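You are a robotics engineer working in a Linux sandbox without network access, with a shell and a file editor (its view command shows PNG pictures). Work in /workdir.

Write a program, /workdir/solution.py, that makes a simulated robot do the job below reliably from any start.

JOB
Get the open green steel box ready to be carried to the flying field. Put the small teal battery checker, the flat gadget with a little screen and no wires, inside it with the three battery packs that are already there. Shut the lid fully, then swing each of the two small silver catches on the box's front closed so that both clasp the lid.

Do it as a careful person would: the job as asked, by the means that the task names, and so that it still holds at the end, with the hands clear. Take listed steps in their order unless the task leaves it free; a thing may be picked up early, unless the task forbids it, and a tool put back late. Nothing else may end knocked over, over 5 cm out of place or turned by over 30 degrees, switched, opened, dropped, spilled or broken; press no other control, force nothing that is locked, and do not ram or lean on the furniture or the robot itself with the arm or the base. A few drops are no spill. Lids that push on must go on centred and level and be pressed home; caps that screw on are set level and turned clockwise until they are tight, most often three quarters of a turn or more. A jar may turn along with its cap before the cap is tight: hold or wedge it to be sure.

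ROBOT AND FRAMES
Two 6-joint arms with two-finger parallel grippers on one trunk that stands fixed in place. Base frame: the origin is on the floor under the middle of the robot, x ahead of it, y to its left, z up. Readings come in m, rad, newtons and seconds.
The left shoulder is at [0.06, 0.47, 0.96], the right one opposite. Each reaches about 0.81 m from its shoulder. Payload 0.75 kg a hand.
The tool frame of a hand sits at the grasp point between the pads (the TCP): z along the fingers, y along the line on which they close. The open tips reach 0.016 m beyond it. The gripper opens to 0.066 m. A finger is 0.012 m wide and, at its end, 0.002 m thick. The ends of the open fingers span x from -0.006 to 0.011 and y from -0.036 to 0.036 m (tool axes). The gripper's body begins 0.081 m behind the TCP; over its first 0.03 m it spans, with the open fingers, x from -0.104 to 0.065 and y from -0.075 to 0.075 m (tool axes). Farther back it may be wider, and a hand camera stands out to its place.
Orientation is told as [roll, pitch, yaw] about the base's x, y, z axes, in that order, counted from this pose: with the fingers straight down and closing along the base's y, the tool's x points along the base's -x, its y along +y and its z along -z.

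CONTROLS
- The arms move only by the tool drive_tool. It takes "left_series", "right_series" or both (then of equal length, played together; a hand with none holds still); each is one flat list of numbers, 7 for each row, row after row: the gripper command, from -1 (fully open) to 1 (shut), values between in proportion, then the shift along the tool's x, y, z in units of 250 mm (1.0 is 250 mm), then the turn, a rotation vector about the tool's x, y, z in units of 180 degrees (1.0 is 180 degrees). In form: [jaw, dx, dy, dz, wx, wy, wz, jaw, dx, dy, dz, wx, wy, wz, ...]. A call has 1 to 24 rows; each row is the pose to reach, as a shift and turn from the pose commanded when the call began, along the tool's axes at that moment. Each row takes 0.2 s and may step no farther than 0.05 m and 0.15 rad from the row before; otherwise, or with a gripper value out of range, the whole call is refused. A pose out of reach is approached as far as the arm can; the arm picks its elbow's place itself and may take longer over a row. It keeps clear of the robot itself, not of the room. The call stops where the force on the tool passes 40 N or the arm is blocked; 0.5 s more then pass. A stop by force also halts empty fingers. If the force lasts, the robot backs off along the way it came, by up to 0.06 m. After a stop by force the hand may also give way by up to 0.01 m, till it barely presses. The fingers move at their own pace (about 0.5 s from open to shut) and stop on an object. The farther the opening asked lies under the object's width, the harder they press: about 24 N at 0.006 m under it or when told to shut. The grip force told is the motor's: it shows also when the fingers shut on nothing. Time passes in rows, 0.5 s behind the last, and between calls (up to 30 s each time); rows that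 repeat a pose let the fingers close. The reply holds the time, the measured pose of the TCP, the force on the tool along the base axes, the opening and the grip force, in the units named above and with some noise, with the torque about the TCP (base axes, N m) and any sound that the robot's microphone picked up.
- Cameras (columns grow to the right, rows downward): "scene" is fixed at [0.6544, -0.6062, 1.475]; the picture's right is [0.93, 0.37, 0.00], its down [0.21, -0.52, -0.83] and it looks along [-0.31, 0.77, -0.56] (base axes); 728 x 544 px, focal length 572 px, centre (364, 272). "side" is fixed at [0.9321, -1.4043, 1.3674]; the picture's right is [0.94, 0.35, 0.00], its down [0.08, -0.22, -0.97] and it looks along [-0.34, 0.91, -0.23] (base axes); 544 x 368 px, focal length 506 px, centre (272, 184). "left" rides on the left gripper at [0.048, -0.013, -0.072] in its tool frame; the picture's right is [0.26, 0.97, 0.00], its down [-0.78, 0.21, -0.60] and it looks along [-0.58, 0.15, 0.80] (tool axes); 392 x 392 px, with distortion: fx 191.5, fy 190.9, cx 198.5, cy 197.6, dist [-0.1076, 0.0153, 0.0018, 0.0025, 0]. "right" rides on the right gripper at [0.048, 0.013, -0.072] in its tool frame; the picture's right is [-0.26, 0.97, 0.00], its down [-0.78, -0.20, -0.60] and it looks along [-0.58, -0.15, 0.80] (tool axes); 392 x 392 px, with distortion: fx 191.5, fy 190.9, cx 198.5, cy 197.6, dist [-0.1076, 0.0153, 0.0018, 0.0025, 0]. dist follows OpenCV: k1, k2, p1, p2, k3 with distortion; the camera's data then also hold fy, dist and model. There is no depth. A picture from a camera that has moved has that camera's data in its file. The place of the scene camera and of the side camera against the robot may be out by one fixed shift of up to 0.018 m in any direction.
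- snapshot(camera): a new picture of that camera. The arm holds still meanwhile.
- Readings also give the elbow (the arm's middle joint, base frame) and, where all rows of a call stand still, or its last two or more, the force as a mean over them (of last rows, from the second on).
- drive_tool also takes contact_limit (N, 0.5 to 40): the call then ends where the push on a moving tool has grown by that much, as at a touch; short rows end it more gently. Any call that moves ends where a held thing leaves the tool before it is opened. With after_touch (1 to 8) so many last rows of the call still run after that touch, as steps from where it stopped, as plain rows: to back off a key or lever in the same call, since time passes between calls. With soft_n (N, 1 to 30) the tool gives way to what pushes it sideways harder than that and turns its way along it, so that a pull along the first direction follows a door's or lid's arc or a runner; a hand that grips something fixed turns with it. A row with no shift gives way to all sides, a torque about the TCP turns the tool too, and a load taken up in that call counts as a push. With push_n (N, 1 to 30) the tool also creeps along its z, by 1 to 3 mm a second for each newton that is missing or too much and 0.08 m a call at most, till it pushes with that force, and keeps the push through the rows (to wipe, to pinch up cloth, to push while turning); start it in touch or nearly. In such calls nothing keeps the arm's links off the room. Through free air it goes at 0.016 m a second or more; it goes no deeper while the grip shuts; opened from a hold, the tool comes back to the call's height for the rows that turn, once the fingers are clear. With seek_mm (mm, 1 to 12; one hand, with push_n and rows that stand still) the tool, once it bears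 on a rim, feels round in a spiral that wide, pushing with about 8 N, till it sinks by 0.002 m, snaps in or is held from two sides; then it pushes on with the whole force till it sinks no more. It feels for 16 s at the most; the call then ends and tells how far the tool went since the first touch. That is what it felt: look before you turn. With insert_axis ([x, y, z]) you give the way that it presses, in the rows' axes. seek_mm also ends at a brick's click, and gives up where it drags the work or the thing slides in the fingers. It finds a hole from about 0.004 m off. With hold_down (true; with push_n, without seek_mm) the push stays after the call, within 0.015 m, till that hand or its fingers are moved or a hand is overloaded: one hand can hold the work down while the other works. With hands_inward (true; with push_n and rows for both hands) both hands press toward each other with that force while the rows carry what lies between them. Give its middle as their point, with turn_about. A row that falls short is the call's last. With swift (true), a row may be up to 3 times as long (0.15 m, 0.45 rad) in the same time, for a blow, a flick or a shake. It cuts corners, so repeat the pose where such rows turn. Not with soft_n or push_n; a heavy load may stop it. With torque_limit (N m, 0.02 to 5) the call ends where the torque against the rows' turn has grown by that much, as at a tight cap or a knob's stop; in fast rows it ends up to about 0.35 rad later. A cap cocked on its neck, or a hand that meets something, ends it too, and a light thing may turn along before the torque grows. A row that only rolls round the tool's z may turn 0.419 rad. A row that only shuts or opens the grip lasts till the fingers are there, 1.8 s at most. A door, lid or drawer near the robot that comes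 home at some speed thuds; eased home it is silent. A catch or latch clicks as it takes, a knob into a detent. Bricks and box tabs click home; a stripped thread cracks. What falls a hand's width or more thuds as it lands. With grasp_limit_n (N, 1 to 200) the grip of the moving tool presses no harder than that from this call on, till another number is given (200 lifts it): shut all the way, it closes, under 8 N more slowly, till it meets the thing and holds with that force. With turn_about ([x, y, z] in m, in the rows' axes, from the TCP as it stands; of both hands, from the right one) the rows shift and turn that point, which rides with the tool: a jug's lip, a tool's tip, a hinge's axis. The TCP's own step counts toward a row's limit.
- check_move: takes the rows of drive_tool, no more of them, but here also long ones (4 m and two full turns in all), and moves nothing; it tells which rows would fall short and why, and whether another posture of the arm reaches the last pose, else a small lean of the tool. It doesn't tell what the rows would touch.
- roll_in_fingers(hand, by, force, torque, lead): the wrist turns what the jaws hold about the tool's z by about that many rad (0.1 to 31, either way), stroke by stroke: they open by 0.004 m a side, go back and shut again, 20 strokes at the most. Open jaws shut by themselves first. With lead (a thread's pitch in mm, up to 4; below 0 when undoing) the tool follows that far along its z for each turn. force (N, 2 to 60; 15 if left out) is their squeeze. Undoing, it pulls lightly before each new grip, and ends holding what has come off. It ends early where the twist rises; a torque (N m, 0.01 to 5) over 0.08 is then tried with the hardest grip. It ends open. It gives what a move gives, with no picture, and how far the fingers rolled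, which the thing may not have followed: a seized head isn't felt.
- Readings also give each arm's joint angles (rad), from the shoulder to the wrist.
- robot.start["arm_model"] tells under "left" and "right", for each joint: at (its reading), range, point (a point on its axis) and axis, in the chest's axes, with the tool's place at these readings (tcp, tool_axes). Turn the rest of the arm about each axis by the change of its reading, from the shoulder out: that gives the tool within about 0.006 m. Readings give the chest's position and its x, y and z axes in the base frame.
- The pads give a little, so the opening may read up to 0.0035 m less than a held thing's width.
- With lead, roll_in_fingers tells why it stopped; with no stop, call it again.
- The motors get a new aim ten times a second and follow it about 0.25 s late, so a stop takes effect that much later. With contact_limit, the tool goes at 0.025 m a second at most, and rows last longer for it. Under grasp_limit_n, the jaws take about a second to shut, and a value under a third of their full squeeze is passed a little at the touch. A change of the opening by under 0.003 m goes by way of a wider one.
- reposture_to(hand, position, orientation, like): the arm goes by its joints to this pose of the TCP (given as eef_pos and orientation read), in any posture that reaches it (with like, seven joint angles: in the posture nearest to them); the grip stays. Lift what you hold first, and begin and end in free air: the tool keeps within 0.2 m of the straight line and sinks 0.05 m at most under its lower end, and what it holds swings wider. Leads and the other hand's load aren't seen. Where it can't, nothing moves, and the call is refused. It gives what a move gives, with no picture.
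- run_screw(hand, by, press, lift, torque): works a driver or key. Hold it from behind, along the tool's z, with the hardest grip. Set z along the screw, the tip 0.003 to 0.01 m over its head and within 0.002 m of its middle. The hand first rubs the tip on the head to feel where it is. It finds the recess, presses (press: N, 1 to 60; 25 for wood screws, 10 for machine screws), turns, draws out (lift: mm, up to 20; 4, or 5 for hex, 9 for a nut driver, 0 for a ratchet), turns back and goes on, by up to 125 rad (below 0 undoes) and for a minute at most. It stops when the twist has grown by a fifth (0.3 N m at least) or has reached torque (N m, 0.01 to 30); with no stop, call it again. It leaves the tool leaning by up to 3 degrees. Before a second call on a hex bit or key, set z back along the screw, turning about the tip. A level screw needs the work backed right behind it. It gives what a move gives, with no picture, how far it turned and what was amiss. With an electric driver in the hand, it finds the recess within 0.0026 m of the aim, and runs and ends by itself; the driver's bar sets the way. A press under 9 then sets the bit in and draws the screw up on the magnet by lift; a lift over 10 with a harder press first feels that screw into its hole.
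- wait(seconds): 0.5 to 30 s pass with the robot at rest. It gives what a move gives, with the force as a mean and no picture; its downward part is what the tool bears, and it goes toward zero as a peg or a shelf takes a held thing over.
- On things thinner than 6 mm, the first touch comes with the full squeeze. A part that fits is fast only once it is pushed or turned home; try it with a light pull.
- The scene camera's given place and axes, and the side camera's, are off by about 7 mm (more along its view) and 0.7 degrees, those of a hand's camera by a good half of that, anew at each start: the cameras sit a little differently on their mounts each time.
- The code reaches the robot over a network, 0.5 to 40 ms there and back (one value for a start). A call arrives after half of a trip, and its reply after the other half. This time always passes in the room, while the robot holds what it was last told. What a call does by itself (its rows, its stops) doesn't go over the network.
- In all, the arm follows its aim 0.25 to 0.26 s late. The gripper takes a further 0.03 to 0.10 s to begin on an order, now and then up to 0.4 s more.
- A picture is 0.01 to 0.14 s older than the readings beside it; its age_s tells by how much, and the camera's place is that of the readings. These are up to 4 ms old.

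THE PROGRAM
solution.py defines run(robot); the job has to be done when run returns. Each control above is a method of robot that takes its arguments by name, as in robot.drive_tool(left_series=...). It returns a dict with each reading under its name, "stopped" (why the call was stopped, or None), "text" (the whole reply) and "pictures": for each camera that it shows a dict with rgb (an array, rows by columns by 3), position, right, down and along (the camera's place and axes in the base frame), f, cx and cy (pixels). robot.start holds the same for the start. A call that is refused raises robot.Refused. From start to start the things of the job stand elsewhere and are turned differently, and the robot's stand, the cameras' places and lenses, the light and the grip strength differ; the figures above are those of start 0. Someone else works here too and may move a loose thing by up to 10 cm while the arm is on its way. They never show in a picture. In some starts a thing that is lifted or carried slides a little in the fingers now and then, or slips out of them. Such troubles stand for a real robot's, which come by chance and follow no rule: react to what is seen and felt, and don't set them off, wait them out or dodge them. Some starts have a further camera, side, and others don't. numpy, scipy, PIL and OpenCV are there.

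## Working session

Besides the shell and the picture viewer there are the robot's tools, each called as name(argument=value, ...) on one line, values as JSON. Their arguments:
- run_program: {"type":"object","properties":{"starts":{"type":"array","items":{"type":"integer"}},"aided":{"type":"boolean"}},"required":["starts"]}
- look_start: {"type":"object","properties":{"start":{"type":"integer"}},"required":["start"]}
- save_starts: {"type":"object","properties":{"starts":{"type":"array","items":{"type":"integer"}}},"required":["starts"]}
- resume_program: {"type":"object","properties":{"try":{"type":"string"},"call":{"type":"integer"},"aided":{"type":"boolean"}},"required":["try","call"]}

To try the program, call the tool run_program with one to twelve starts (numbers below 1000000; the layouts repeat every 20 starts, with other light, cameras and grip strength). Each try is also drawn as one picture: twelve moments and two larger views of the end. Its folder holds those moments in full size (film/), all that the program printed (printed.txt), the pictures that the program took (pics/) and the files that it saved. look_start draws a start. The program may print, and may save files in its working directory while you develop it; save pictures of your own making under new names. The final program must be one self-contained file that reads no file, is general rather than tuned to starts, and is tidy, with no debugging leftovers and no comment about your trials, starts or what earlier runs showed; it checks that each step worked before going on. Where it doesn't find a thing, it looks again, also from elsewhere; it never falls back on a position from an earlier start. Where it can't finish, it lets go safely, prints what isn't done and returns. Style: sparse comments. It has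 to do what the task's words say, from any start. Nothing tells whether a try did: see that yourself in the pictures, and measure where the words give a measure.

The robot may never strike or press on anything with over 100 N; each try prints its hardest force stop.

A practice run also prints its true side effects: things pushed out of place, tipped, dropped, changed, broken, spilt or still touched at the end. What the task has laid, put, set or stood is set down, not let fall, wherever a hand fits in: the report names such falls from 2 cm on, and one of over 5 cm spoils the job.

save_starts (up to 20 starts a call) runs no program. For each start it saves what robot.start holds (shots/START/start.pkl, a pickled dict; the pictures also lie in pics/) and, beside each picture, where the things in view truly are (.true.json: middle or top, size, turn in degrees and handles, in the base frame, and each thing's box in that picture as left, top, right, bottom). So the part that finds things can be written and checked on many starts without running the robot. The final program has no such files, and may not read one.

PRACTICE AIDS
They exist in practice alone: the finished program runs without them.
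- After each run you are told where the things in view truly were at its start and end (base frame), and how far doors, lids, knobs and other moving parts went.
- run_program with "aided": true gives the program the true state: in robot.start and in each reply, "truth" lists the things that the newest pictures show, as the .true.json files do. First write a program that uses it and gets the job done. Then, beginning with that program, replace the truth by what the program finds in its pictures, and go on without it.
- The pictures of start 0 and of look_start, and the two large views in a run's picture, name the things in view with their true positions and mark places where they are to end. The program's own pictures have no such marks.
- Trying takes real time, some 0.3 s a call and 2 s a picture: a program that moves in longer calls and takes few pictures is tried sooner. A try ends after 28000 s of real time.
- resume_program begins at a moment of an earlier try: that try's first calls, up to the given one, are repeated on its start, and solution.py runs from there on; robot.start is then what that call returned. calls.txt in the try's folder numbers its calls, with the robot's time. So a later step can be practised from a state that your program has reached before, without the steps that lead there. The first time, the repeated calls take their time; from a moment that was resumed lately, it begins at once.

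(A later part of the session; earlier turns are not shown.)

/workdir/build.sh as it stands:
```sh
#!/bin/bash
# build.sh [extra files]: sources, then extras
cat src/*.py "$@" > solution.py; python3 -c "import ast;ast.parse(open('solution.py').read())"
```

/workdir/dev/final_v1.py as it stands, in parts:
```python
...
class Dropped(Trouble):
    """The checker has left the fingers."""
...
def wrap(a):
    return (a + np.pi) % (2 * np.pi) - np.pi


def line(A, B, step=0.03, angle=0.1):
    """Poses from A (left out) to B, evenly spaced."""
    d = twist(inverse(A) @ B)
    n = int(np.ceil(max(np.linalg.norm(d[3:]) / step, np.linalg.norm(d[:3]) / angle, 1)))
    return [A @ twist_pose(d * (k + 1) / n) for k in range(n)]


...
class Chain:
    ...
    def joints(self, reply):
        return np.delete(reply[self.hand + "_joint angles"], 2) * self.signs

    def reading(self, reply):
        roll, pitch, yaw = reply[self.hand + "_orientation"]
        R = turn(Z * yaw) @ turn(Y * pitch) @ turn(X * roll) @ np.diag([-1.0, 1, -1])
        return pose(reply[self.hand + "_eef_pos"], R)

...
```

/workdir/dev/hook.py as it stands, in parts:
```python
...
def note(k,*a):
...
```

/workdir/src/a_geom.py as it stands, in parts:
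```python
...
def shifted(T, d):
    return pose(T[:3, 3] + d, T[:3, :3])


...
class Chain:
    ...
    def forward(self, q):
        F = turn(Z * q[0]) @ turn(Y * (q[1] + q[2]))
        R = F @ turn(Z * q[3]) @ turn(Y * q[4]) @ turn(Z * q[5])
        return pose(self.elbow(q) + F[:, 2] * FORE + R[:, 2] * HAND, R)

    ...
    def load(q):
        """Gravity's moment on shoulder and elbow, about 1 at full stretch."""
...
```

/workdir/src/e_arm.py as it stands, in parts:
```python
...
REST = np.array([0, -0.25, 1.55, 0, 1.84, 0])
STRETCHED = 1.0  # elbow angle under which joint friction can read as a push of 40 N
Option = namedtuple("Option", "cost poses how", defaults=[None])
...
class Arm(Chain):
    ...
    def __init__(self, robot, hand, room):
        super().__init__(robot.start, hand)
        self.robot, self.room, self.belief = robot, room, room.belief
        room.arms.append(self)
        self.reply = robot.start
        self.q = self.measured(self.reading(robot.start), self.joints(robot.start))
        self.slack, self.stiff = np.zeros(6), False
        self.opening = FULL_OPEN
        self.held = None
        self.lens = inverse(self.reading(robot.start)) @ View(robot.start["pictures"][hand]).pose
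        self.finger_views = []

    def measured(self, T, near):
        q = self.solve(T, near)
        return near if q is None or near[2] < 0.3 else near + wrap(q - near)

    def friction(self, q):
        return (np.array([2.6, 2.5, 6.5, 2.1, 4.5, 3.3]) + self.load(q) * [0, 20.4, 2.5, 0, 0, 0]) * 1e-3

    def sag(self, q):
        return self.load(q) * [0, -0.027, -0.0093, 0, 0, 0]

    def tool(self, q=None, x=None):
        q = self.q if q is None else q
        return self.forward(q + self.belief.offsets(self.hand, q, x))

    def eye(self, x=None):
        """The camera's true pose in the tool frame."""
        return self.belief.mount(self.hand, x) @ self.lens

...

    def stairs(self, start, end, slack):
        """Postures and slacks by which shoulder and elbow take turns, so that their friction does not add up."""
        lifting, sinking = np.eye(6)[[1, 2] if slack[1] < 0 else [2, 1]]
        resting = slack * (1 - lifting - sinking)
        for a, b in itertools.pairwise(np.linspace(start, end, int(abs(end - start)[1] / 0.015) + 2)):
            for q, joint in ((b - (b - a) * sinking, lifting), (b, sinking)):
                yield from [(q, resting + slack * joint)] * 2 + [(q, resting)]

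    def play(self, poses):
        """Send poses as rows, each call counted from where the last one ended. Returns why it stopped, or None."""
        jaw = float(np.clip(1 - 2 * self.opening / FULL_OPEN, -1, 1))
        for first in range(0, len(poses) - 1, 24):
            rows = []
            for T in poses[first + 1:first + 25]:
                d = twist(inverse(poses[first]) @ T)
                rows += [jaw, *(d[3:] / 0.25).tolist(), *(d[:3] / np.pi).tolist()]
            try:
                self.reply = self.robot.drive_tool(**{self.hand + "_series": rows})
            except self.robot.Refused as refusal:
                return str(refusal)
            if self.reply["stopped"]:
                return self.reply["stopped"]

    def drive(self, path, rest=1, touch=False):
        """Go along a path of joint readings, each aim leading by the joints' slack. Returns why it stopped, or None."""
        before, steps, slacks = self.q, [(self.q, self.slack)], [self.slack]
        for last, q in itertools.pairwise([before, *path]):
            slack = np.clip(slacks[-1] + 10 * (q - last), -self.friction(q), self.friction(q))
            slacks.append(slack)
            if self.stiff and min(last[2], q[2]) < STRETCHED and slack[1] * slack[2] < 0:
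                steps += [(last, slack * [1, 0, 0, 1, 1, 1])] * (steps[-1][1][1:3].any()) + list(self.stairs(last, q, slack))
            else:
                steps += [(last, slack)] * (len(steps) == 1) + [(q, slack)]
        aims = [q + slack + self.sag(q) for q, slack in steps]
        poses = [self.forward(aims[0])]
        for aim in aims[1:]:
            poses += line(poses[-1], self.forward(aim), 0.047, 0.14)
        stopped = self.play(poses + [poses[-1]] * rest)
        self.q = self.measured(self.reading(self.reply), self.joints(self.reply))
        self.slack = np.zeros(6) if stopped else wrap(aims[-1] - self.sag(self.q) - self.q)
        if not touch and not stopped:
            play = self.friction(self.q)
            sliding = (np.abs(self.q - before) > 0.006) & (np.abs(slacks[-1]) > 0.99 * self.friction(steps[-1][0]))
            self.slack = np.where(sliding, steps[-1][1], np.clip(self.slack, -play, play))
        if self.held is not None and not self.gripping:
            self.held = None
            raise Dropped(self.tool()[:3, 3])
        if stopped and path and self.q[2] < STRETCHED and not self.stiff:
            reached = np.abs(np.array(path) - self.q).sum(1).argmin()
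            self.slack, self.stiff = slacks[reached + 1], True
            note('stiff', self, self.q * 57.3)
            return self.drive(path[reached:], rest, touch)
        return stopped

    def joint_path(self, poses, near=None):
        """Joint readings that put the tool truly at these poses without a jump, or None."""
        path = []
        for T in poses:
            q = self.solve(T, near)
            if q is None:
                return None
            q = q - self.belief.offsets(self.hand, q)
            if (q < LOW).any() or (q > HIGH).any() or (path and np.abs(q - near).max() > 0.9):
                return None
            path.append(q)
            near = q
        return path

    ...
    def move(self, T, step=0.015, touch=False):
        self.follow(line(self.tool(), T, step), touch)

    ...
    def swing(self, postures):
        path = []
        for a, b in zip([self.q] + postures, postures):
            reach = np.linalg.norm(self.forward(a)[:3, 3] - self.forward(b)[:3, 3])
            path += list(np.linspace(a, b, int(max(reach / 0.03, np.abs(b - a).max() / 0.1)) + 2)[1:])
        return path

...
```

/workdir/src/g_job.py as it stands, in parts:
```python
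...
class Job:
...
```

```bash
cd /workdir && python3 - <<'E'
from dev.ed import *
sub('e_arm.py','''                steps += [(last, slack * [1, 0, 0, 1, 1, 1])] * (steps[-1][1][1:3].any()) + list(self.stairs(last, q, slack))
''','''                steps += self.stairs(last, q, slack)
''')
sub('e_arm.py','''        resting = slack * (1 - lifting - sinking)
''','''        resting = slack * (1 - lifting - sinking)
        yield start, resting
''')
E
cat solution.py | tail -60; cat runs/025_start104/notes.txt | head -40; grep -n "stop" runs/019_start104/calls.txt | head; cat runs/019_start104/printed.txt
```

```text
    job = Job(robot)
    steps = [("finding the box", lambda: job.find_box(job.views), 1),
             ("putting the checker into the box", job.stow_checker, 12),
             ("shutting the lid", job.shut_lid, 4),
             ("closing the left catch", lambda: job.close_catch(-1), 2),
             ("closing the right catch", lambda: job.close_catch(1), 2)]
    while steps and job.persist(*steps[0][1:]):
        steps.pop(0)
    undone = [name for name, _, _ in steps]
    if not job.persist(job.leave, 3):
        undone.append("taking the hands away")
    print(f"Not done: {'; '.join(undone)}." if undone else "The checker is in the box; lid and catches are shut.")


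import pickle as _pk
np.set_printoptions(precision=1,suppress=True,linewidth=200,floatmode='fixed')
_S=[None];_N=[]
class _Spy:
    def __init__(s,robot): s.r=robot;s.start=robot.start;s.Refused=robot.Refused;s.log=[];s.last=robot.start
    def __getattr__(s,n):
        f=getattr(s.r,n)
        def g(**k):
            r=f(**k);s.log.append((n,k,r));s.last={**s.last,**r}
            extra=[l for l in r['text'].split('\n') if not l.startswith(('clock','left_','right_','chest','taken','left joints','right joints'))]
            if extra or r['stopped']: _say(r['stopped'],extra)
            return r
        return g
def _say(*a):
    open('notes.txt','a').write('[%d] '%len(_S[0].log)+' '.join(map(str,a))+'\n')
def _truth(spy,name):
    for r in [l[2] for l in spy.log[::-1]]+[spy.start]:
        for t in r.get('truth',[]):
            if t['name']==name: return t
def note(k,*a):
    n=len(_S[0].log)
    if k=='box': _say('box',a[0].hand,'%.2f'%a[1].share,a[1].count);_N.append((n,k,a[1].M,a[0].room.lid,a[0].q.copy(),a[0].belief.x.copy()))
    elif k=='miss': _say('   miss',a[0]*1000,'surprise %.1f'%a[1])
    elif k in('lying','held'):
        v,f=a[:2];C=v.pose@f.M;t=_truth(_S[0],'battery checker');_N.append((n,k,f.M,v.pose,v.hidden>.5,*a[2:]))
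        _say(k,'%.2f'%f.share,f.count,C[:3,3]*1000,'yaw %.0f'%np.degrees(heading(C[:3,0])),*(['change',twist(inverse(a[2])@f.M)*1000] if k=='held' else []),t and (t['centre'],t['yaw'],t['tilt']))
    elif k=='at': _say('at',a[0].hand,twist(inverse(a[1])@a[0].tool())*1000,a[0].reply[a[0].hand+'_ft_force'])
    elif k=='gripped': _say(k,a[0].hand,a[0].width,a[0].reply[a[0].hand+'_gripper_force'])
    elif k in('pick','handover'): _say(k,a[0] and ('%.1f'%a[0].cost,np.degrees(twist(pose(R=np.diag([-1.,1,-1]))@(a[0].how if k=='pick' else a[0].how[1]))[:3])))
    else: _say(k,*[getattr(x,'hand',x) for x in a])
_run=run
def run(robot):
    if len(robot.start['pictures'])<3:
        robot.start['pictures']={c:robot.snapshot(camera=c)['pictures'][c] for c in ('scene','left','right')}
    spy=_S[0]=_Spy(robot);open('notes.txt','w')
    try: _run(spy)
    finally: _pk.dump((spy.start,spy.log),open('log.pkl','wb'));_pk.dump(_N,open('notes.pkl','wb'))
def _run(robot):
    np.set_printoptions(precision=3)
    job=Job(robot);arm=job.arms[1];arm.opening=0;q=arm.q.copy()
    A=np.r_[q[0],.86,.55,q[3:]];M=np.r_[q[0],.75,.72,q[3:]];B=np.r_[q[0],.52,1.15,q[3:]]
    for g in (B,A,M,A,B,M,B):
        s=arm.drive(arm.swing([g]));print(s,arm.stiff,arm.reply['clock'],(arm.q-g)[:3],(arm.forward(arm.q)-arm.forward(g))[:3,3],arm.reply['right_ft_force'])
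    arm.drive(arm.swing([A]))
    for d in ([-.03,-.02,0],[0,0,-.03],[.02,.01,0],[0,0,.03],[-.008,-.005,0]):
        T=shifted(arm.tool(),d);arm.move(T,touch=True);print(d,arm.reply['clock'],(arm.tool()-T)[:3,3],arm.q[2].round(2))
[1] None ['stops so far: 1, the hardest at 40 N']
[2] None ['stops so far: 1, the hardest at 40 N']
[3] None ['stops so far: 1, the hardest at 40 N']
[4] None ['stops so far: 1, the hardest at 40 N']
[5] stopped in row 3 (right hand): the force on the tool passed its limit at 40 N (the readings are from after the stop); the commanded pose is now the measured one ['stops so far: 2, the hardest at 40 N', 'stopped in row 3 (right hand): the force on the tool passed its limit at 40 N (the readings are from after the stop); the commanded pose is now the measured one']
[5] stiff right [ 31.089  47.538  34.319 -23.404  74.726 -93.599]
Trouble: the right arm was stopped on its way.
Trouble: the right arm was stopped on its way.
Trouble: the checker has left the fingers.
Trouble: the right arm was stopped on its way.
Trouble: the right arm was stopped on its way.
The checker is in the box; lid and catches are shut.
```

```bash
cd /workdir && cat > dev/gait.py <<'E'
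def _run(robot):
    np.set_printoptions(precision=3)
    job=Job(robot);arm=job.arms[1];arm.opening=0;q=arm.q.copy()
    A=np.r_[q[0],.86,.55,q[3:]];M=np.r_[q[0],.75,.72,q[3:]];B=np.r_[q[0],.52,1.15,q[3:]]
    for g in (B,A,M,A,B,M,B):
        s=arm.drive(arm.swing([g]));print(s,arm.stiff,arm.reply['clock'],(arm.q-g)[:3],(arm.forward(arm.q)-arm.forward(g))[:3,3],arm.reply['right_ft_force'])
    arm.drive(arm.swing([A]))
    for d in ([-.03,-.02,0],[0,0,-.03],[.02,.01,0],[0,0,.03],[-.008,-.005,0]):
        T=shifted(arm.tool(),d);arm.move(T,touch=True);print(d,arm.reply['clock'],(arm.tool()-T)[:3,3],arm.q[2].round(2))
E
./build.sh dev/hook.py dev/gait.py
```

```text
(no output)
```

resume_program(try="019_start104", call=29)

```text
start 104: the program crashed; ended at 185 s after 31 calls; force stops 3, the hardest at 40 N; side effects: checker is still touched; picture: runs/026_start104/film.png
truly, at the start (base frame, m): battery checker middle [0.677, -0.236, 0.761], turned -144.0 degrees; battery safety box middle [0.427, 0.11, 0.805], turned -39.0 degrees; safety box lid middle [0.502, 0.202, 0.952], turned to 105.0 degrees (shut 0.0, open 105.0); left box catch middle [0.292, 0.092, 0.823], turned to 60.0 degrees (shut 0.0, open 60.0); right box catch middle [0.437, -0.026, 0.823], turned to 60.0 degrees (shut 0.0, open 60.0); battery pack middle [0.36, 0.143, 0.77], turned -38.0 degrees; battery pack middle [0.381, 0.179, 0.765], turned -39.0 degrees; battery pack middle [0.402, 0.214, 0.765], turned -40.0 degrees; red battery wire middle [0.43, 0.132, 0.761]; black battery wire middle [0.437, 0.14, 0.761]; red battery wire middle [0.447, 0.17, 0.761]; red battery wire middle [0.417, 0.092, 0.761]; black battery wire middle [0.423, 0.1, 0.761];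 black battery wire middle [0.453, 0.178, 0.761]; purple pack's plug middle [0.468, 0.108, 0.757], turned -129.0 degrees; green pack's plug middle [0.484, 0.145, 0.757], turned -130.0 degrees
truly, at the end (base frame, m): battery checker middle [0.676, -0.213, 0.966], turned -135.0 degrees; battery safety box middle [0.427, 0.11, 0.805], turned -39.0 degrees; safety box lid middle [0.502, 0.202, 0.952], turned to 105.0 degrees (shut 0.0, open 105.0); left box catch middle [0.292, 0.092, 0.823], turned to 60.0 degrees (shut 0.0, open 60.0); right box catch middle [0.437, -0.026, 0.823], turned to 60.0 degrees (shut 0.0, open 60.0); battery pack middle [0.87, -0.01, 0.766], turned 48.0 degrees; battery pack middle [0.831, 0.032, 0.764], turned 41.0 degrees; pitch stick middle [0.794, 0.109, 0.804], turned to 0.0 degrees (shut -25.0, open 25.0); pitch stick gimbal middle [0.794, 0.109, 0.786], turned to -0.0 degrees (shut -22.0, open 22.0); flux brush middle [0.955, -0.142, 0.758], turned 133.0 degrees; yellow propeller middle [0.415, 0.57, 0.784], turned -45.0 degrees; orange pack's plug middle [0.455, 0.069, 0.757], turned -128.0 degrees; throttle stick middle [0.72, 0.158, 0.802], turned to -25.0 degrees (shut -25.0, open 25.0); rear right motor middle [0.427, 0.565, 0.772], turned to -0.0 degrees (shut 0.0, open 360.0); radio controller middle [0.767, 0.146, 0.769], turned -39.0 degrees; drone's battery socket middle [0.389, 0.655, 0.791], turned 106.0 degrees
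truly, parts that move: safety box lid turns from 0 (shut) to 105 (open) degrees: 105 at the start, 105 to 105 on the way, 105 at the end; left box catch turns from 0 (shut) to 60 (open) degrees: 60 at the start, 60 to 60 on the way, 60 at the end; right box catch turns from 0 (shut) to 60 (open) degrees: 60 at the start, 60 to 60 on the way, 60 at the end; pitch stick turns from -25 (shut) to 25 (open) degrees: 0 at the start, 0 to 0 on the way, 0 at the end; pitch stick gimbal turns from -22 (shut) to 22 (open) degrees: -0 at the start, -0 to -0 on the way, -0 at the end; rear right motor turns from 0 (shut) to 360 (open) degrees: -0 at the start, -0 to -0 on the way, -0 at the end; throttle stick turns from -25 (shut) to 25 (open) degrees: -25 at the start, -25 to -25 on the way, -25 at the end; front battery strap turns from -20 (shut) to 20 (open) degrees: 0 at the start, 0 to 0 on the way, 0 at the end
None False 73.5 [-0.004  0.011  0.005] [ 0.001 -0.002 -0.007] [23.8, 14.0, 3.2]
None False 75.8 [-0.001  0.022 -0.041] [ 0.002  0.000 -0.001] [-30.4, -19.2, -8.3]
None False 77.3 [-0.001 -0.009  0.011] [ 0.000 -0.001  0.003] [32.2, 20.1, 7.5]
None False 78.6 [-0.000  0.002 -0.001] [-0.001 -0.001 -0.002] [-30.1, -19.0, -8.7]
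None True 109.6 [-0.005  0.046 -0.012] [ 0.005  0.000 -0.021] [23.8, 13.8, 0.7]
None True 127.4 [ 0.000 -0.005  0.002] [-0.001 -0.000  0.002] [5.3, 2.8, 0.6]
None True 150.3 [-0.002  0.006 -0.001] [ 0.002  0.002 -0.003] [21.5, 13.5, 1.3]
[-0.03, -0.02, 0] 180.3 [0.033 0.021 0.011] 0.55
[0, 0, -0.03] 185.2 [ 0.000  0.001 -0.006] 0.71
Traceback (most recent call last):
  File "solution.py", line 1540, in run
    try: _run(spy)
         ~~~~^^^^^
  File "solution.py", line 1550, in _run
    T=shifted(arm.tool(),d);arm.move(T,touch=True);print(d,arm.reply['clock'],(arm.tool()-T)[:3,3],arm.q[2].round(2))
                            ~~~~~~~~^^^^^^^^^^^^^^
  File "solution.py", line 801, in move
    self.follow(line(self.tool(), T, step), touch)
    ~~~~~~~~~~~^^^^^^^^^^^^^^^^^^^^^^^^^^^^^^^^^^^
  File "solution.py", line 796, in follow
    raise Trouble(f"the {self.hand} arm cannot reach")
<run_path>.Trouble: the right arm cannot reach
```

```bash
cd /workdir && grep -v "None \['stops so far" runs/026_start104/notes.txt | cut -c1-200; python3 - <<'E'
import pickle,numpy as np
np.set_printoptions(precision=3,suppress=True,linewidth=200)
s,log=pickle.load(open('runs/026_start104/log.pkl','rb'))
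for i,(n,k,r) in enumerate(log):
    if n=='drive_tool':
        print(i+1,len(k['right_series'])//7,r['clock'],np.delete(r['right_joint angles'],2)[:3],r['right_ft_force'],(r['stopped'] or '')[:30])
E
```

```text
[5] stopped in row 3 (right hand): the force on the tool passed its limit at 40 N (the readings are from after the stop); the commanded pose is now the measured one ['stops so far: 2, the hardest at 4
[5] stiff right [ 31.285  47.333  34.608 -23.703  74.720 -93.128]
[27] stopped in row 4 (right hand): the force on the tool passed its limit at 40 N (the readings are from after the stop); the commanded pose is now the measured one ['stops so far: 3, the hardest at 
1 8 73.5 [0.543 0.532 1.152] [23.8, 14.0, 3.2] 
2 9 75.8 [0.545 0.88  0.513] [-30.4, -19.2, -8.3] 
3 5 77.3 [0.545 0.742 0.73 ] [32.2, 20.1, 7.5] 
4 4 78.6 [0.546 0.864 0.546] [-30.1, -19.0, -8.7] 
5 9 79.6 [0.546 0.827 0.602] [-28.0, -15.8, -7.2] stopped in row 3 (right hand):
6 24 85.1 [0.543 0.831 0.67 ] [18.4, 11.2, 4.0] 
7 24 90.4 [0.543 0.782 0.745] [1.9, 0.0, -3.2] 
8 24 95.7 [0.543 0.726 0.833] [13.5, 8.5, -3.8] 
9 24 101.0 [0.543 0.681 0.92 ] [9.9, 5.3, -4.9] 
10 24 106.3 [0.543 0.641 1.018] [-10.5, -6.7, -7.1] 
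11 14 109.6 [0.543 0.567 1.136] [23.8, 13.8, 0.7] 
12 24 114.9 [0.543 0.634 0.944] [-16.1, -11.6, -8.8] 
13 24 120.2 [0.545 0.686 0.834] [-16.4, -10.2, -8.2] 
14 24 125.5 [0.546 0.74  0.745] [2.8, 1.1, -0.9] 
15 7 127.4 [0.546 0.745 0.721] [5.3, 2.8, 0.6] 
16 24 132.7 [0.546 0.702 0.808] [5.3, 3.0, 1.5] 
17 24 138.0 [0.546 0.658 0.892] [17.1, 10.0, 6.6] 
18 24 143.3 [0.546 0.609 0.963] [12.7, 9.3, 3.7] 
19 24 148.6 [0.545 0.571 1.042] [10.4, 7.1, -4.1] 
20 6 150.3 [0.543 0.525 1.148] [21.5, 13.5, 1.3] 
21 24 155.6 [0.546 0.62  0.956] [-8.2, -5.5, -6.0] 
22 24 161.0 [0.546 0.672 0.864] [-13.8, -8.8, -8.1] 
23 24 166.3 [0.548 0.728 0.752] [-19.3, -12.1, -9.9] 
24 24 171.7 [0.548 0.789 0.667] [-24.2, -14.6, -9.7] 
25 24 176.9 [0.548 0.852 0.571] [-15.7, -11.2, -3.1] 
26 8 179.1 [0.548 0.857 0.553] [-10.0, -6.4, -6.0] 
27 24 180.3 [0.546 0.841 0.557] [-6.5, -3.9, -2.8] stopped in row 4 (right hand):
28 22 185.2 [0.546 0.824 0.709] [9.8, 6.1, 2.7] 
```

```bash
cd /workdir && python3 - <<'E'
from dev.ed import *
between('e_arm.py','    def stairs(','    def play(','''    def stairs(self, start, end, slack):
        """Postures and slacks by which shoulder and elbow take turns, each leaning the way that the other turns."""
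        lifting, sinking = np.eye(6)[[1, 2] if slack[1] < 0 else [2, 1]]
        for a, b in itertools.pairwise(np.linspace(start, end, int(abs(end - start)[1] / 0.015) + 2)):
            between = b - (b - a) * sinking
            for first, last, waiting in ((a, between, sinking), (between, b, lifting)):
                yield from ((q, slack * (1 - 1.6 * waiting)) for q in (first, last, last))

''')
sub('e_arm.py','''            self.slack, self.stiff = slacks[reached + 1], True
''','''            self.stiff = True
''')
sub('e_arm.py','self.slack = np.zeros(6) if stopped','self.slack = -self.sag(self.q) / 2 if stopped')
E
cat > dev/gait.py <<'E'
def _run(robot):
    np.set_printoptions(precision=3)
    job=Job(robot);arm=job.arms[1];arm.opening=0;q=arm.q.copy()
    A=np.r_[q[0],.86,.55,q[3:]];M=np.r_[q[0],.75,.72,q[3:]];B=np.r_[q[0],.52,1.15,q[3:]]
    for g in (B,A,M,A,B,A):
        s=arm.drive(arm.swing([g]));print(s,arm.stiff,arm.reply['clock'],(arm.q-g)[:3],(arm.forward(arm.q)-arm.forward(g))[:3,3],arm.reply['right_ft_force'])
    for d in ([-.03,-.02,0],[0,0,-.03],[.02,.01,0],[0,0,.03],[.008,.005,0],[-.008,-.005,0],[0,0,-.012],[0,0,.012]):
        T=shifted(arm.tool(),d)
        try: arm.move(T,touch=True)
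        except Trouble as t: print(t)
        print(d,arm.reply['clock'],(arm.tool()-T)[:3,3],arm.q[2].round(2))
    for g in (A,B,A,B):
        arm.stiff=False
        s=arm.drive(arm.swing([g]));print(s,arm.stiff,arm.reply['clock'],(arm.q-g)[:3],(arm.forward(arm.q)-arm.forward(g))[:3,3],arm.reply['right_ft_force'])
E
./build.sh dev/hook.py dev/gait.py
```

```text
(no output)
```

resume_program(try="019_start104", call=29)

```text
start 104: the program ran to its end; ended at 196 s after 38 calls; force stops 3, the hardest at 40 N; side effects: checker is still touched; picture: runs/027_start104/film.png
truly, at the start (base frame, m): battery checker middle [0.677, -0.236, 0.761], turned -144.0 degrees; battery safety box middle [0.427, 0.11, 0.805], turned -39.0 degrees; safety box lid middle [0.502, 0.202, 0.952], turned to 105.0 degrees (shut 0.0, open 105.0); left box catch middle [0.292, 0.092, 0.823], turned to 60.0 degrees (shut 0.0, open 60.0); right box catch middle [0.437, -0.026, 0.823], turned to 60.0 degrees (shut 0.0, open 60.0); battery pack middle [0.36, 0.143, 0.77], turned -38.0 degrees; battery pack middle [0.381, 0.179, 0.765], turned -39.0 degrees; battery pack middle [0.402, 0.214, 0.765], turned -40.0 degrees; red battery wire middle [0.43, 0.132, 0.761]; black battery wire middle [0.437, 0.14, 0.761]; red battery wire middle [0.447, 0.17, 0.761]; red battery wire middle [0.417, 0.092, 0.761]; black battery wire middle [0.423, 0.1, 0.761]; black battery wire middle [0.453, 0.178, 0.761]; purple pack's plug middle [0.468, 0.108, 0.757], turned -129.0 degrees; green pack's plug middle [0.484, 0.145, 0.757], turned -130.0 degrees
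truly, at the end (base frame, m): battery checker middle [0.586, -0.274, 0.973], turned -137.0 degrees; battery safety box middle [0.427, 0.11, 0.805], turned -39.0 degrees; safety box lid middle [0.502, 0.202, 0.952], turned to 105.0 degrees (shut 0.0, open 105.0); left box catch middle [0.292, 0.092, 0.823], turned to 60.0 degrees (shut 0.0, open 60.0); right box catch middle [0.437, -0.026, 0.823], turned to 60.0 degrees (shut 0.0, open 60.0); yellow propeller middle [0.415, 0.57, 0.784], turned -45.0 degrees; rear right motor middle [0.427, 0.565, 0.772], turned to -0.0 degrees (shut 0.0, open 360.0); drone's battery socket middle [0.389, 0.655, 0.791], turned 106.0 degrees; orange pack's plug middle [0.455, 0.069, 0.757], turned -128.0 degrees; front battery strap middle [0.505, 0.621, 0.796], turned to 0.0 degrees (shut -20.0, open 20.0); pink propeller middle [0.543, 0.516, 0.784], turned -45.0 degrees; rear battery strap middle [0.48, 0.65, 0.786], turned to 0.0 degrees (shut -20.0, open 20.0); red battery wire middle [0.417, 0.092, 0.761]; purple pack's plug middle [0.468, 0.108, 0.757], turned -129.0 degrees; black battery wire middle [0.423, 0.1, 0.761]; front right motor middle [0.554, 0.527, 0.772], turned to -0.0 degrees (shut 0.0, open 360.0)
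truly, parts that move: safety box lid turns from 0 (shut) to 105 (open) degrees: 105 at the start, 105 to 105 on the way, 105 at the end; left box catch turns from 0 (shut) to 60 (open) degrees: 60 at the start, 60 to 60 on the way, 60 at the end; right box catch turns from 0 (shut) to 60 (open) degrees: 60 at the start, 60 to 60 on the way, 60 at the end; pitch stick turns from -25 (shut) to 25 (open) degrees: 0 at the start, 0 to 0 on the way, 0 at the end; pitch stick gimbal turns from -22 (shut) to 22 (open) degrees: -0 at the start, -0 to -0 on the way, -0 at the end; rear right motor turns from 0 (shut) to 360 (open) degrees: -0 at the start, -0 to -0 on the way, -0 at the end; throttle stick turns from -25 (shut) to 25 (open) degrees: -25 at the start, -25 to -25 on the way, -25 at the end; front battery strap turns from -20 (shut) to 20 (open) degrees: 0 at the start, 0 to 0 on the way, 0 at the end
None False 73.5 [-0.004  0.015 -0.002] [ 0.002 -0.002 -0.007] [24.0, 13.6, 3.2]
None False 75.6 [-0.001 -0.002  0.007] [-0.001 -0.001 -0.001] [-29.6, -18.3, -7.0]
None False 76.9 [-0.001  0.002 -0.008] [0.002 0.000 0.002] [31.6, 19.2, 6.5]
None False 78.4 [0.000 0.001 0.001] [-0.001  0.000 -0.002] [-31.0, -19.9, -9.6]
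None True 104.2 [-0.001  0.003  0.002] [ 0.002  0.000 -0.002] [22.9, 14.2, 2.9]
None True 137.4 [0.003 0.001 0.013] [-0.004  0.001 -0.007] [1.8, 0.6, 3.9]
[-0.03, -0.02, 0] 157.8 [ 0.003 -0.001  0.000] 0.97
[0, 0, -0.03] 159.2 [0.003 0.000 0.006] 1.05
[0.02, 0.01, 0] 170.5 [ 0.001 -0.001  0.001] 0.85
[0, 0, 0.03] 174.8 [ 0.001 -0.000  0.001] 0.74
[0.008, 0.005, 0] 182.0 [0.001 0.002 0.004] 0.61
[-0.008, -0.005, 0] 184.3 [0.010 0.005 0.018] 0.62
[0, 0, -0.012] 186.2 [0.000 0.001 0.001] 0.68
[0, 0, 0.012] 188.1 [-0.001 -0.000 -0.000] 0.62
None False 189.2 [ 0.001  0.004 -0.008] [0.000 0.001 0.000] [-29.9, -19.9, -9.3]
None False 191.5 [-0.002  0.001 -0.003] [ 0.002 -0.001  0.001] [23.0, 14.5, 2.1]
None False 193.6 [ 0.000 -0.007  0.016] [-0.003 -0.001 -0.002] [-30.6, -19.3, -9.3]
None False 195.7 [-0.002 -0.003  0.005] [ 0.002 -0.000  0.000] [22.5, 14.2, 3.3]
```

```bash
cd /workdir && python3 - <<'E'
import pickle,numpy as np
np.set_printoptions(precision=3,suppress=True,linewidth=200)
s,log=pickle.load(open('runs/027_start104/log.pkl','rb'))
for i,(n,k,r) in enumerate(log):
    if n=='drive_tool':
        print(i+1,len(k['right_series'])//7,r['clock'],np.delete(r['right_joint angles'],2)[:3],r['right_ft_force'],(r['stopped'] or '')[:20])
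        if r['stopped']: print((np.array(k['right_series']).reshape(-1,7)[:8,1:]*[250,250,250,180,180,180]).round(1))
E
```

```text
1 8 73.5 [0.543 0.536 1.147] [24.0, 13.6, 3.2] 
2 8 75.6 [0.545 0.86  0.552] [-29.6, -18.3, -7.0] 
3 4 76.9 [0.545 0.752 0.71 ] [31.6, 19.2, 6.5] 
4 4 78.4 [0.546 0.862 0.548] [-31.0, -19.9, -9.6] 
5 8 79.5 [0.546 0.831 0.597] [-29.9, -17.4, -9.3] stopped in row 3 (ri
[[ 11.3  -6.6 -22.3   2.    0.4   0.9]
 [ 10.7   7.3 -26.3  -0.2   0.1  -0. ]
 [ 10.3  22.3 -30.1  -2.3  -0.3  -0.9]
 [  9.6  39.3 -34.1  -4.6  -0.6  -1.8]
 [  8.7  57.8 -38.4  -6.9  -1.   -2.7]
 [  7.6  77.7 -42.9  -9.2  -1.4  -3.7]
 [  6.4  98.9 -47.5 -11.5  -1.7  -4.6]
 [  6.4  98.9 -47.5 -11.5  -1.7  -4.6]]
6 24 85.0 [0.548 0.773 0.716] [-8.1, -5.5, -2.1] 
7 24 90.3 [0.548 0.721 0.799] [8.2, 4.9, 5.3] 
8 24 95.6 [0.546 0.663 0.906] [10.5, 7.5, 5.6] 
9 24 100.9 [0.546 0.611 1.005] [12.9, 8.8, 5.6] 
10 14 104.2 [0.545 0.524 1.152] [22.9, 14.2, 2.9] 
11 24 109.6 [0.548 0.607 0.983] [-7.4, -4.6, -0.4] 
12 24 115.0 [0.548 0.654 0.901] [4.5, 2.6, 6.2] 
13 24 120.3 [0.55  0.703 0.81 ] [-1.4, -0.9, 3.2] 
14 24 125.6 [0.55  0.752 0.723] [2.1, 0.5, 4.6] 
15 24 130.9 [0.55  0.801 0.635] [7.8, 4.5, 7.3] 
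16 24 136.3 [0.55  0.843 0.564] [7.8, 5.3, 7.8] 
17 3 137.4 [0.55  0.862 0.562] [1.8, 0.6, 3.9] 
18 24 142.7 [0.546 0.792 0.677] [-7.4, -4.3, -1.6] 
19 24 148.2 [0.546 0.742 0.78 ] [-7.5, -4.7, -1.8] 
20 24 153.6 [0.546 0.688 0.874] [12.6, 8.4, 6.9] 
21 19 157.8 [0.545 0.639 0.976] [13.3, 9.7, 5.8] 
22 4 159.2 [0.545 0.648 1.047] [4.8, 2.9, 7.3] 
23 24 164.5 [0.541 0.691 0.962] [-7.2, -3.0, 1.6] 
24 24 169.8 [0.539 0.756 0.85 ] [-22.9, -12.5, -4.0] 
25 1 170.5 [0.539 0.756 0.85 ] [-21.6, -12.3, -4.2] 
26 19 174.8 [0.539 0.759 0.738] [-19.9, -12.1, -5.3] 
27 24 180.1 [0.541 0.82  0.623] [-30.6, -19.0, -8.6] 
28 7 182.0 [0.541 0.826 0.611] [-14.3, -10.0, -3.7] 
29 24 184.3 [0.539 0.796 0.618] [5.9, 3.6, 3.8] stopped in row 9 (ri
[[ 19.3 -15.1 -30.6   4.    1.1   2.1]
 [ 23.4 -19.4 -38.1   5.3   1.4   2.6]
 [ 23.4 -19.4 -38.1   5.3   1.4   2.6]
 [ 10.9  -9.6 -13.6   2.7   0.9   1.5]
 [  6.9  -3.4  -6.9   1.4   0.7   0.9]
 [  6.9  -3.4  -6.9   1.4   0.7   0.9]
 [ 19.3 -13.6 -31.2   4.    1.1   2.1]
 [ 23.4 -17.9 -38.7   5.3   1.4   2.6]]
30 7 186.2 [0.539 0.782 0.682] [-4.7, -2.7, 1.1] 
31 7 188.1 [0.539 0.796 0.618] [0.1, 1.0, 4.8] 
32 3 189.2 [0.546 0.864 0.539] [-29.9, -19.9, -9.3] 
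33 9 191.5 [0.545 0.52  1.148] [23.0, 14.5, 2.1] 
34 8 193.6 [0.546 0.852 0.565] [-30.6, -19.3, -9.3] 
35 8 195.7 [0.545 0.517 1.157] [22.5, 14.2, 3.3] 
```

```bash
cd /workdir && python3 - <<'E'
from dev.ed import *
between('e_arm.py','    def stairs(','    def play(','')
between('e_arm.py','    def drive(','    def joint_path(','''    def steer(self, path, rest, touch):
        """Go along a path of joint readings, each aim leading by the joints' slack."""
        before, slacks = self.q, [self.slack]
        for last, q in itertools.pairwise([before, *path]):
            slacks.append(np.clip(slacks[-1] + 10 * (q - last), -self.friction(q), self.friction(q)))
        steps = [(before, slack) for slack in slacks[:2]] + list(zip(path, slacks[1:]))
        aims = [q + slack + self.sag(q) for q, slack in steps]
        poses = [self.forward(aims[0])]
        for aim in aims[1:]:
            poses += line(poses[-1], self.forward(aim), 0.047, 0.14)
        stopped = self.play(poses + [poses[-1]] * rest)
        self.q = self.measured(self.reading(self.reply), self.joints(self.reply))
        self.slack = -self.sag(self.q) / 2 if stopped else wrap(aims[-1] - self.sag(self.q) - self.q)
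        if not touch and not stopped:
            play = self.friction(self.q)
            sliding = (np.abs(self.q - before) > 0.006) & (np.abs(slacks[-1]) > 0.99 * self.friction(steps[-1][0]))
            self.slack = np.where(sliding, slacks[-1], np.clip(self.slack, -play, play))
        if self.held is not None and not self.gripping:
            self.held = None
            raise Dropped(self.tool()[:3, 3])
        return stopped

    def drive(self, path, rest=1, touch=False):
        """Steer along a path, going on where a stretched arm is stopped but gains ground. Returns why it stopped."""
        for _ in range(5):
            before, stopped = self.q, self.steer(path, rest, touch)
            if not (stopped and path and self.q[2] < STRETCHED and abs(self.q[2] - before[2]) > 0.02):
                break
            note('stiff', self, self.q * 57.3)
            path = path[np.abs(np.array(path) - self.q).sum(1).argmin():]
        return stopped

''')
sub('e_arm.py','self.slack, self.stiff = np.zeros(6), False','self.slack = np.zeros(6)')
sub('e_arm.py','STRETCHED = 1.0','STRETCHED = 0.9')
E
grep -n "def drive" -A28 dev/final_v1.py | head -60; cat dev/same.py
```

```text
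723:    def drive(self, path, rest=1, touch=False):
724-        """Play a path of joint readings, a row each. Returns why it stopped, or None."""
725-        aims, last, slack = [self.q + self.slack + self.sag(self.q)], self.q, self.slack
726-        for q in path:
727-            play = self.friction(q)
728-            slack = np.clip(slack + 10 * (q - last), -play, play)
729-            if len(aims) == 1:
730-                aims.append(last + slack + self.sag(last))
731-            aims.append(q + slack + self.sag(q))
732-            last = q
733-        poses = [self.forward(aims[0])]
734-        for q in aims[1:]:
735-            poses += line(poses[-1], self.forward(q), 0.047, 0.14)
736-        poses += [poses[-1]] * rest
737-        jaw = float(np.clip(1 - 2 * self.opening / FULL_OPEN, -1, 1))
738-        before, stopped = self.q, None
739-        for first in range(0, len(poses) - 1, 24):
740-            rows = []
741-            for T in poses[first + 1:first + 25]:
742-                d = twist(inverse(poses[first]) @ T)
743-                rows += [jaw, *(d[3:] / 0.25).tolist(), *(d[:3] / np.pi).tolist()]
744-            try:
745-                self.reply = self.robot.drive_tool(**{self.hand + "_series": rows})
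746-                stopped = self.reply["stopped"]
747-            except self.robot.Refused as refusal:
748-                stopped = str(refusal)
749-            if stopped:
750-                break
751-        self.q = self.measured(self.reading(self.reply), self.joints(self.reply))
"""same RUN: replay the current sources on a try's log, and compare the commands"""
import glob,pickle,sys,numpy as np
class Done(BaseException): pass
for run in sys.argv[1:]:
    d=glob.glob(f'/workdir/runs/{run}*')[0];st,log=pickle.load(open(d+'/log.pkl','rb'))
    ns={};exec(open('/workdir/solution.py').read(),ns)
    class Rf(Exception): pass
    class Rb:
        start=st;Refused=Rf;k=0;worst=0
        def __getattr__(s,n):
            def g(**kw):
                if s.k>=len(log) or log[s.k][0]!=n or set(kw)!=set(log[s.k][1]): print('differs at',s.k+1,n);raise Done
                for key,v in kw.items():
                    w=log[s.k][1][key]
                    if isinstance(v,list):
                        if len(v)!=len(w): print('length differs at',s.k+1);raise Done
                        s.worst=max(s.worst,np.abs(np.subtract(v,w)).max())
                s.k+=1;return log[s.k-1][2]
            return g
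    r=Rb()
    try: ns['run'](r)
    except Done: pass
    print(run,r.k,len(log),r.worst)
```

```bash
cd /workdir && grep -h " held " runs/01[3-8]*/notes.txt | awk '{print $3,$4}' | sort -n | awk '{a[NR]=$0} END{print NR; for(i=1;i<=25;i++) printf "%s; ", a[i]; print ""; print a[int(NR/2)]}'; grep -h " held " runs/01[3-8]*/notes.txt | python3 -c "
import sys,re,numpy as np
L=[]
for l in sys.stdin:
    m=re.search(r'change \[(.*?)\]',l)
    if m:
        d=np.array(m.group(1).split(),float);L.append([np.linalg.norm(d[3:])+.033*np.linalg.norm(d[:3]),*np.abs(d)])
L=np.array(L);np.set_printoptions(precision=1,suppress=True);print(np.percentile(L,[50,90,99,100],axis=0))
"; cat runs/024_start105/notes.txt | cut -c1-220 | head -60; cat dev/again.py
```

```text
115
in row; in row; 0.55 57; 0.69 68; 0.70 69; 0.72 89; 0.75 57; 0.78 81; 0.79 87; 0.81 88; 0.83 77; 0.84 54; 0.84 63; 0.84 76; 0.84 80; 0.85 53; 0.85 56; 0.85 77; 0.85 77; 0.85 93; 0.85 94; 0.86 61; 0.86 72; 0.86 95; 0.87 102; 
0.91 105
[[  4.   13.1  21.1  10.8   1.3   0.6   1. ]
 [  9.3  25.1  81.5  56.1   3.8   3.5   3.3]
 [ 19.8  47.1 133.  273.7   7.7   6.8   8.4]
 [ 21.7  59.  191.5 310.3   8.4   8.3   9.2]]
[2] box right 0.83 320
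[2]    miss [-19.5 -49.3 -10.1   3.8   0.8 -16.4] surprise 1.2
[4] box right 0.84 338
[4]    miss [ 2.0 -0.5 10.3 -2.8 -1.1  2.2] surprise 1.2
[6] box right 0.89 347
[6]    miss [ -4.4 -15.0  -0.9   1.5  -0.4  -1.8] surprise 1.9
[8] lying 0.97 75 [ 634.9 -265.9  750.3] yaw -5 ([0.632, -0.257, 0.761], 85.0, 0)
[8] lying 0.96 74 [ 634.9 -265.8  750.2] yaw -5 ([0.632, -0.257, 0.761], 85.0, 0)
[11] box left 0.79 334
[11]    miss [-11.9  41.0  12.5  -6.7   3.5  -4.9] surprise 1.5
[14] box left 0.94 301
[14]    miss [-16.1   5.9   6.2   0.8  -1.9  -1.5] surprise 1.6
[17] box left 0.89 315
[17]    miss [-3.5  0.7 -3.7 -0.6  0.9  0.8] surprise 1.1
[18] pick ('5.6', array([  54.1,    0.0, -171.7]))
[21] lying 0.98 116 [ 627.3 -256.4  747.5] yaw -4 ([0.632, -0.257, 0.761], 85.0, 0)
[21] lying 0.98 116 [ 627.3 -256.4  747.4] yaw -4 ([0.632, -0.257, 0.761], 85.0, 0)
[23] lying 0.94 137 [ 627.5 -256.5  748.1] yaw -4 ([0.632, -0.257, 0.761], 85.0, 0)
[23] lying 0.93 135 [ 627.5 -256.5  748.2] yaw -4 ([0.632, -0.257, 0.761], 85.0, 0)
[24] at right [-8.8 -0.1 -0.3  1.7  2.1  0.2] [-13.8, -6.7, 6.9]
[25] gripped right 0.0428 32.8
[27] held 0.96 100 [ 628.4 -257.7  797.5] yaw -3 change [-2.0 -1.3 16.8  2.2 -0.4  0.6] ([0.632, -0.258, 0.811], 86.0, 0)
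[27] handover ('1.9', array([ 54.1,   0.0, 171.7]))
[30] held 0.52 69 [465.8  17.8 914.6] yaw 105 change [-2.6 21.2 -3.5  2.6  1.7 -3.1] ([0.47, 0.02, 0.909], -165.0, 38)
[32] held 0.73 72 [468.7  23.3 908.0] yaw 102 change [  3.6   1.6 -49.5   4.7  -4.3  -6.5] ([0.47, 0.02, 0.911], -165.0, 38)
[33] at left [-10.4   5.0   0.8   1.3   1.4  -1.2] [4.6, -2.3, 6.0]
[34] held 0.71 95 [467.9  28.3 910.4] yaw 100 change [ 31.6  56.8 -98.4   9.6  -4.8  -4.0] ([0.47, 0.02, 0.911], -165.0, 38)
[35] at left [-1.2 -5.8  4.2 -1.5  0.7  0.4] [-14.5, 10.2, -0.8]
[36] gripped left 0.0 26.0
[36] trouble the taking hand missed the checker
[38] handover ('2.0', array([ 61.6,   0.0, 169.1]))
[40] held 0.52 68 [471.3  17.1 918.0] yaw 90 change [ 1.2 -2.9 10.0 -0.1 -0.9  0.6] ([0.475, 0.019, 0.912], 180.0, 36)
[42] held 0.74 78 [473.6  25.5 909.7] yaw 87 change [-27.6  20.1 -60.8   8.4  -2.4  -8.3] ([0.474, 0.019, 0.912], 180.0, 36)
[43] at left [-3.9 -0.8 -0.3  2.1  1.0  2.6] [-16.8, 11.8, -0.5]
[44] held 0.65 59 [473.3  17.9 911.6] yaw 86 change [ -6.4  -6.8 -81.1   0.8  -2.0  -6.3] ([0.474, 0.019, 0.912], 180.0, 36)
[45] at left [ 6.5  4.9 -0.2 -0.1 -0.1 -0.2] [-19.6, 15.3, -1.9]
[46] gripped left 0.0 25.6
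[46] trouble the taking hand missed the checker
[52] held 0.48 63 [ 625.9 -255.3  887.2] yaw -5 change [ -0.5   5.2 -11.9  -0.3   0.6  -0.1] ([0.627, -0.257, 0.883], 84.0, 38)
[52] box right 0.00 0
[55] box right 0.67 227
[55]    miss [ 19.9 -12.1 -15.4   6.4   3.4   0.9] surprise 2.5
[60] at right [ 8.7  5.8  3.1  2.2 -4.1  0.4] [-13.0, -5.7, 15.3]
"""Replay a try offline with its own solution.py up to a call; returns the namespace and the job."""
import glob,pickle,sys,os,numpy as np,gc
class Done(BaseException): pass
def again(run,upto=None):
    d=glob.glob(f'/workdir/runs/{run}*')[0];st,log=pickle.load(open(d+'/log.pkl','rb'));src=open(d+'/solution.py').read();src=src[:src.index('import pickle as _pk')]
    ns={'note':lambda *a:None};exec(src,ns);jobs=[];init=ns['Job'].__init__
    def spy(self,r): jobs.append(self);init(self,r)
    ns['Job'].__init__=spy
    class Rb:
        start=st;Refused=Exception;k=0
        def __getattr__(s,n):
            def g(**kw):
                if s.k>=(len(log) if upto is None else upto): raise Done
                assert log[s.k][0]==n,(s.k,n);s.k+=1;return log[s.k-1][2]
            return g
    try: ns['run'](Rb())
    except Done: pass
    except ns['Trouble'] as e: print('Trouble',e)
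    return ns,jobs[0]
```

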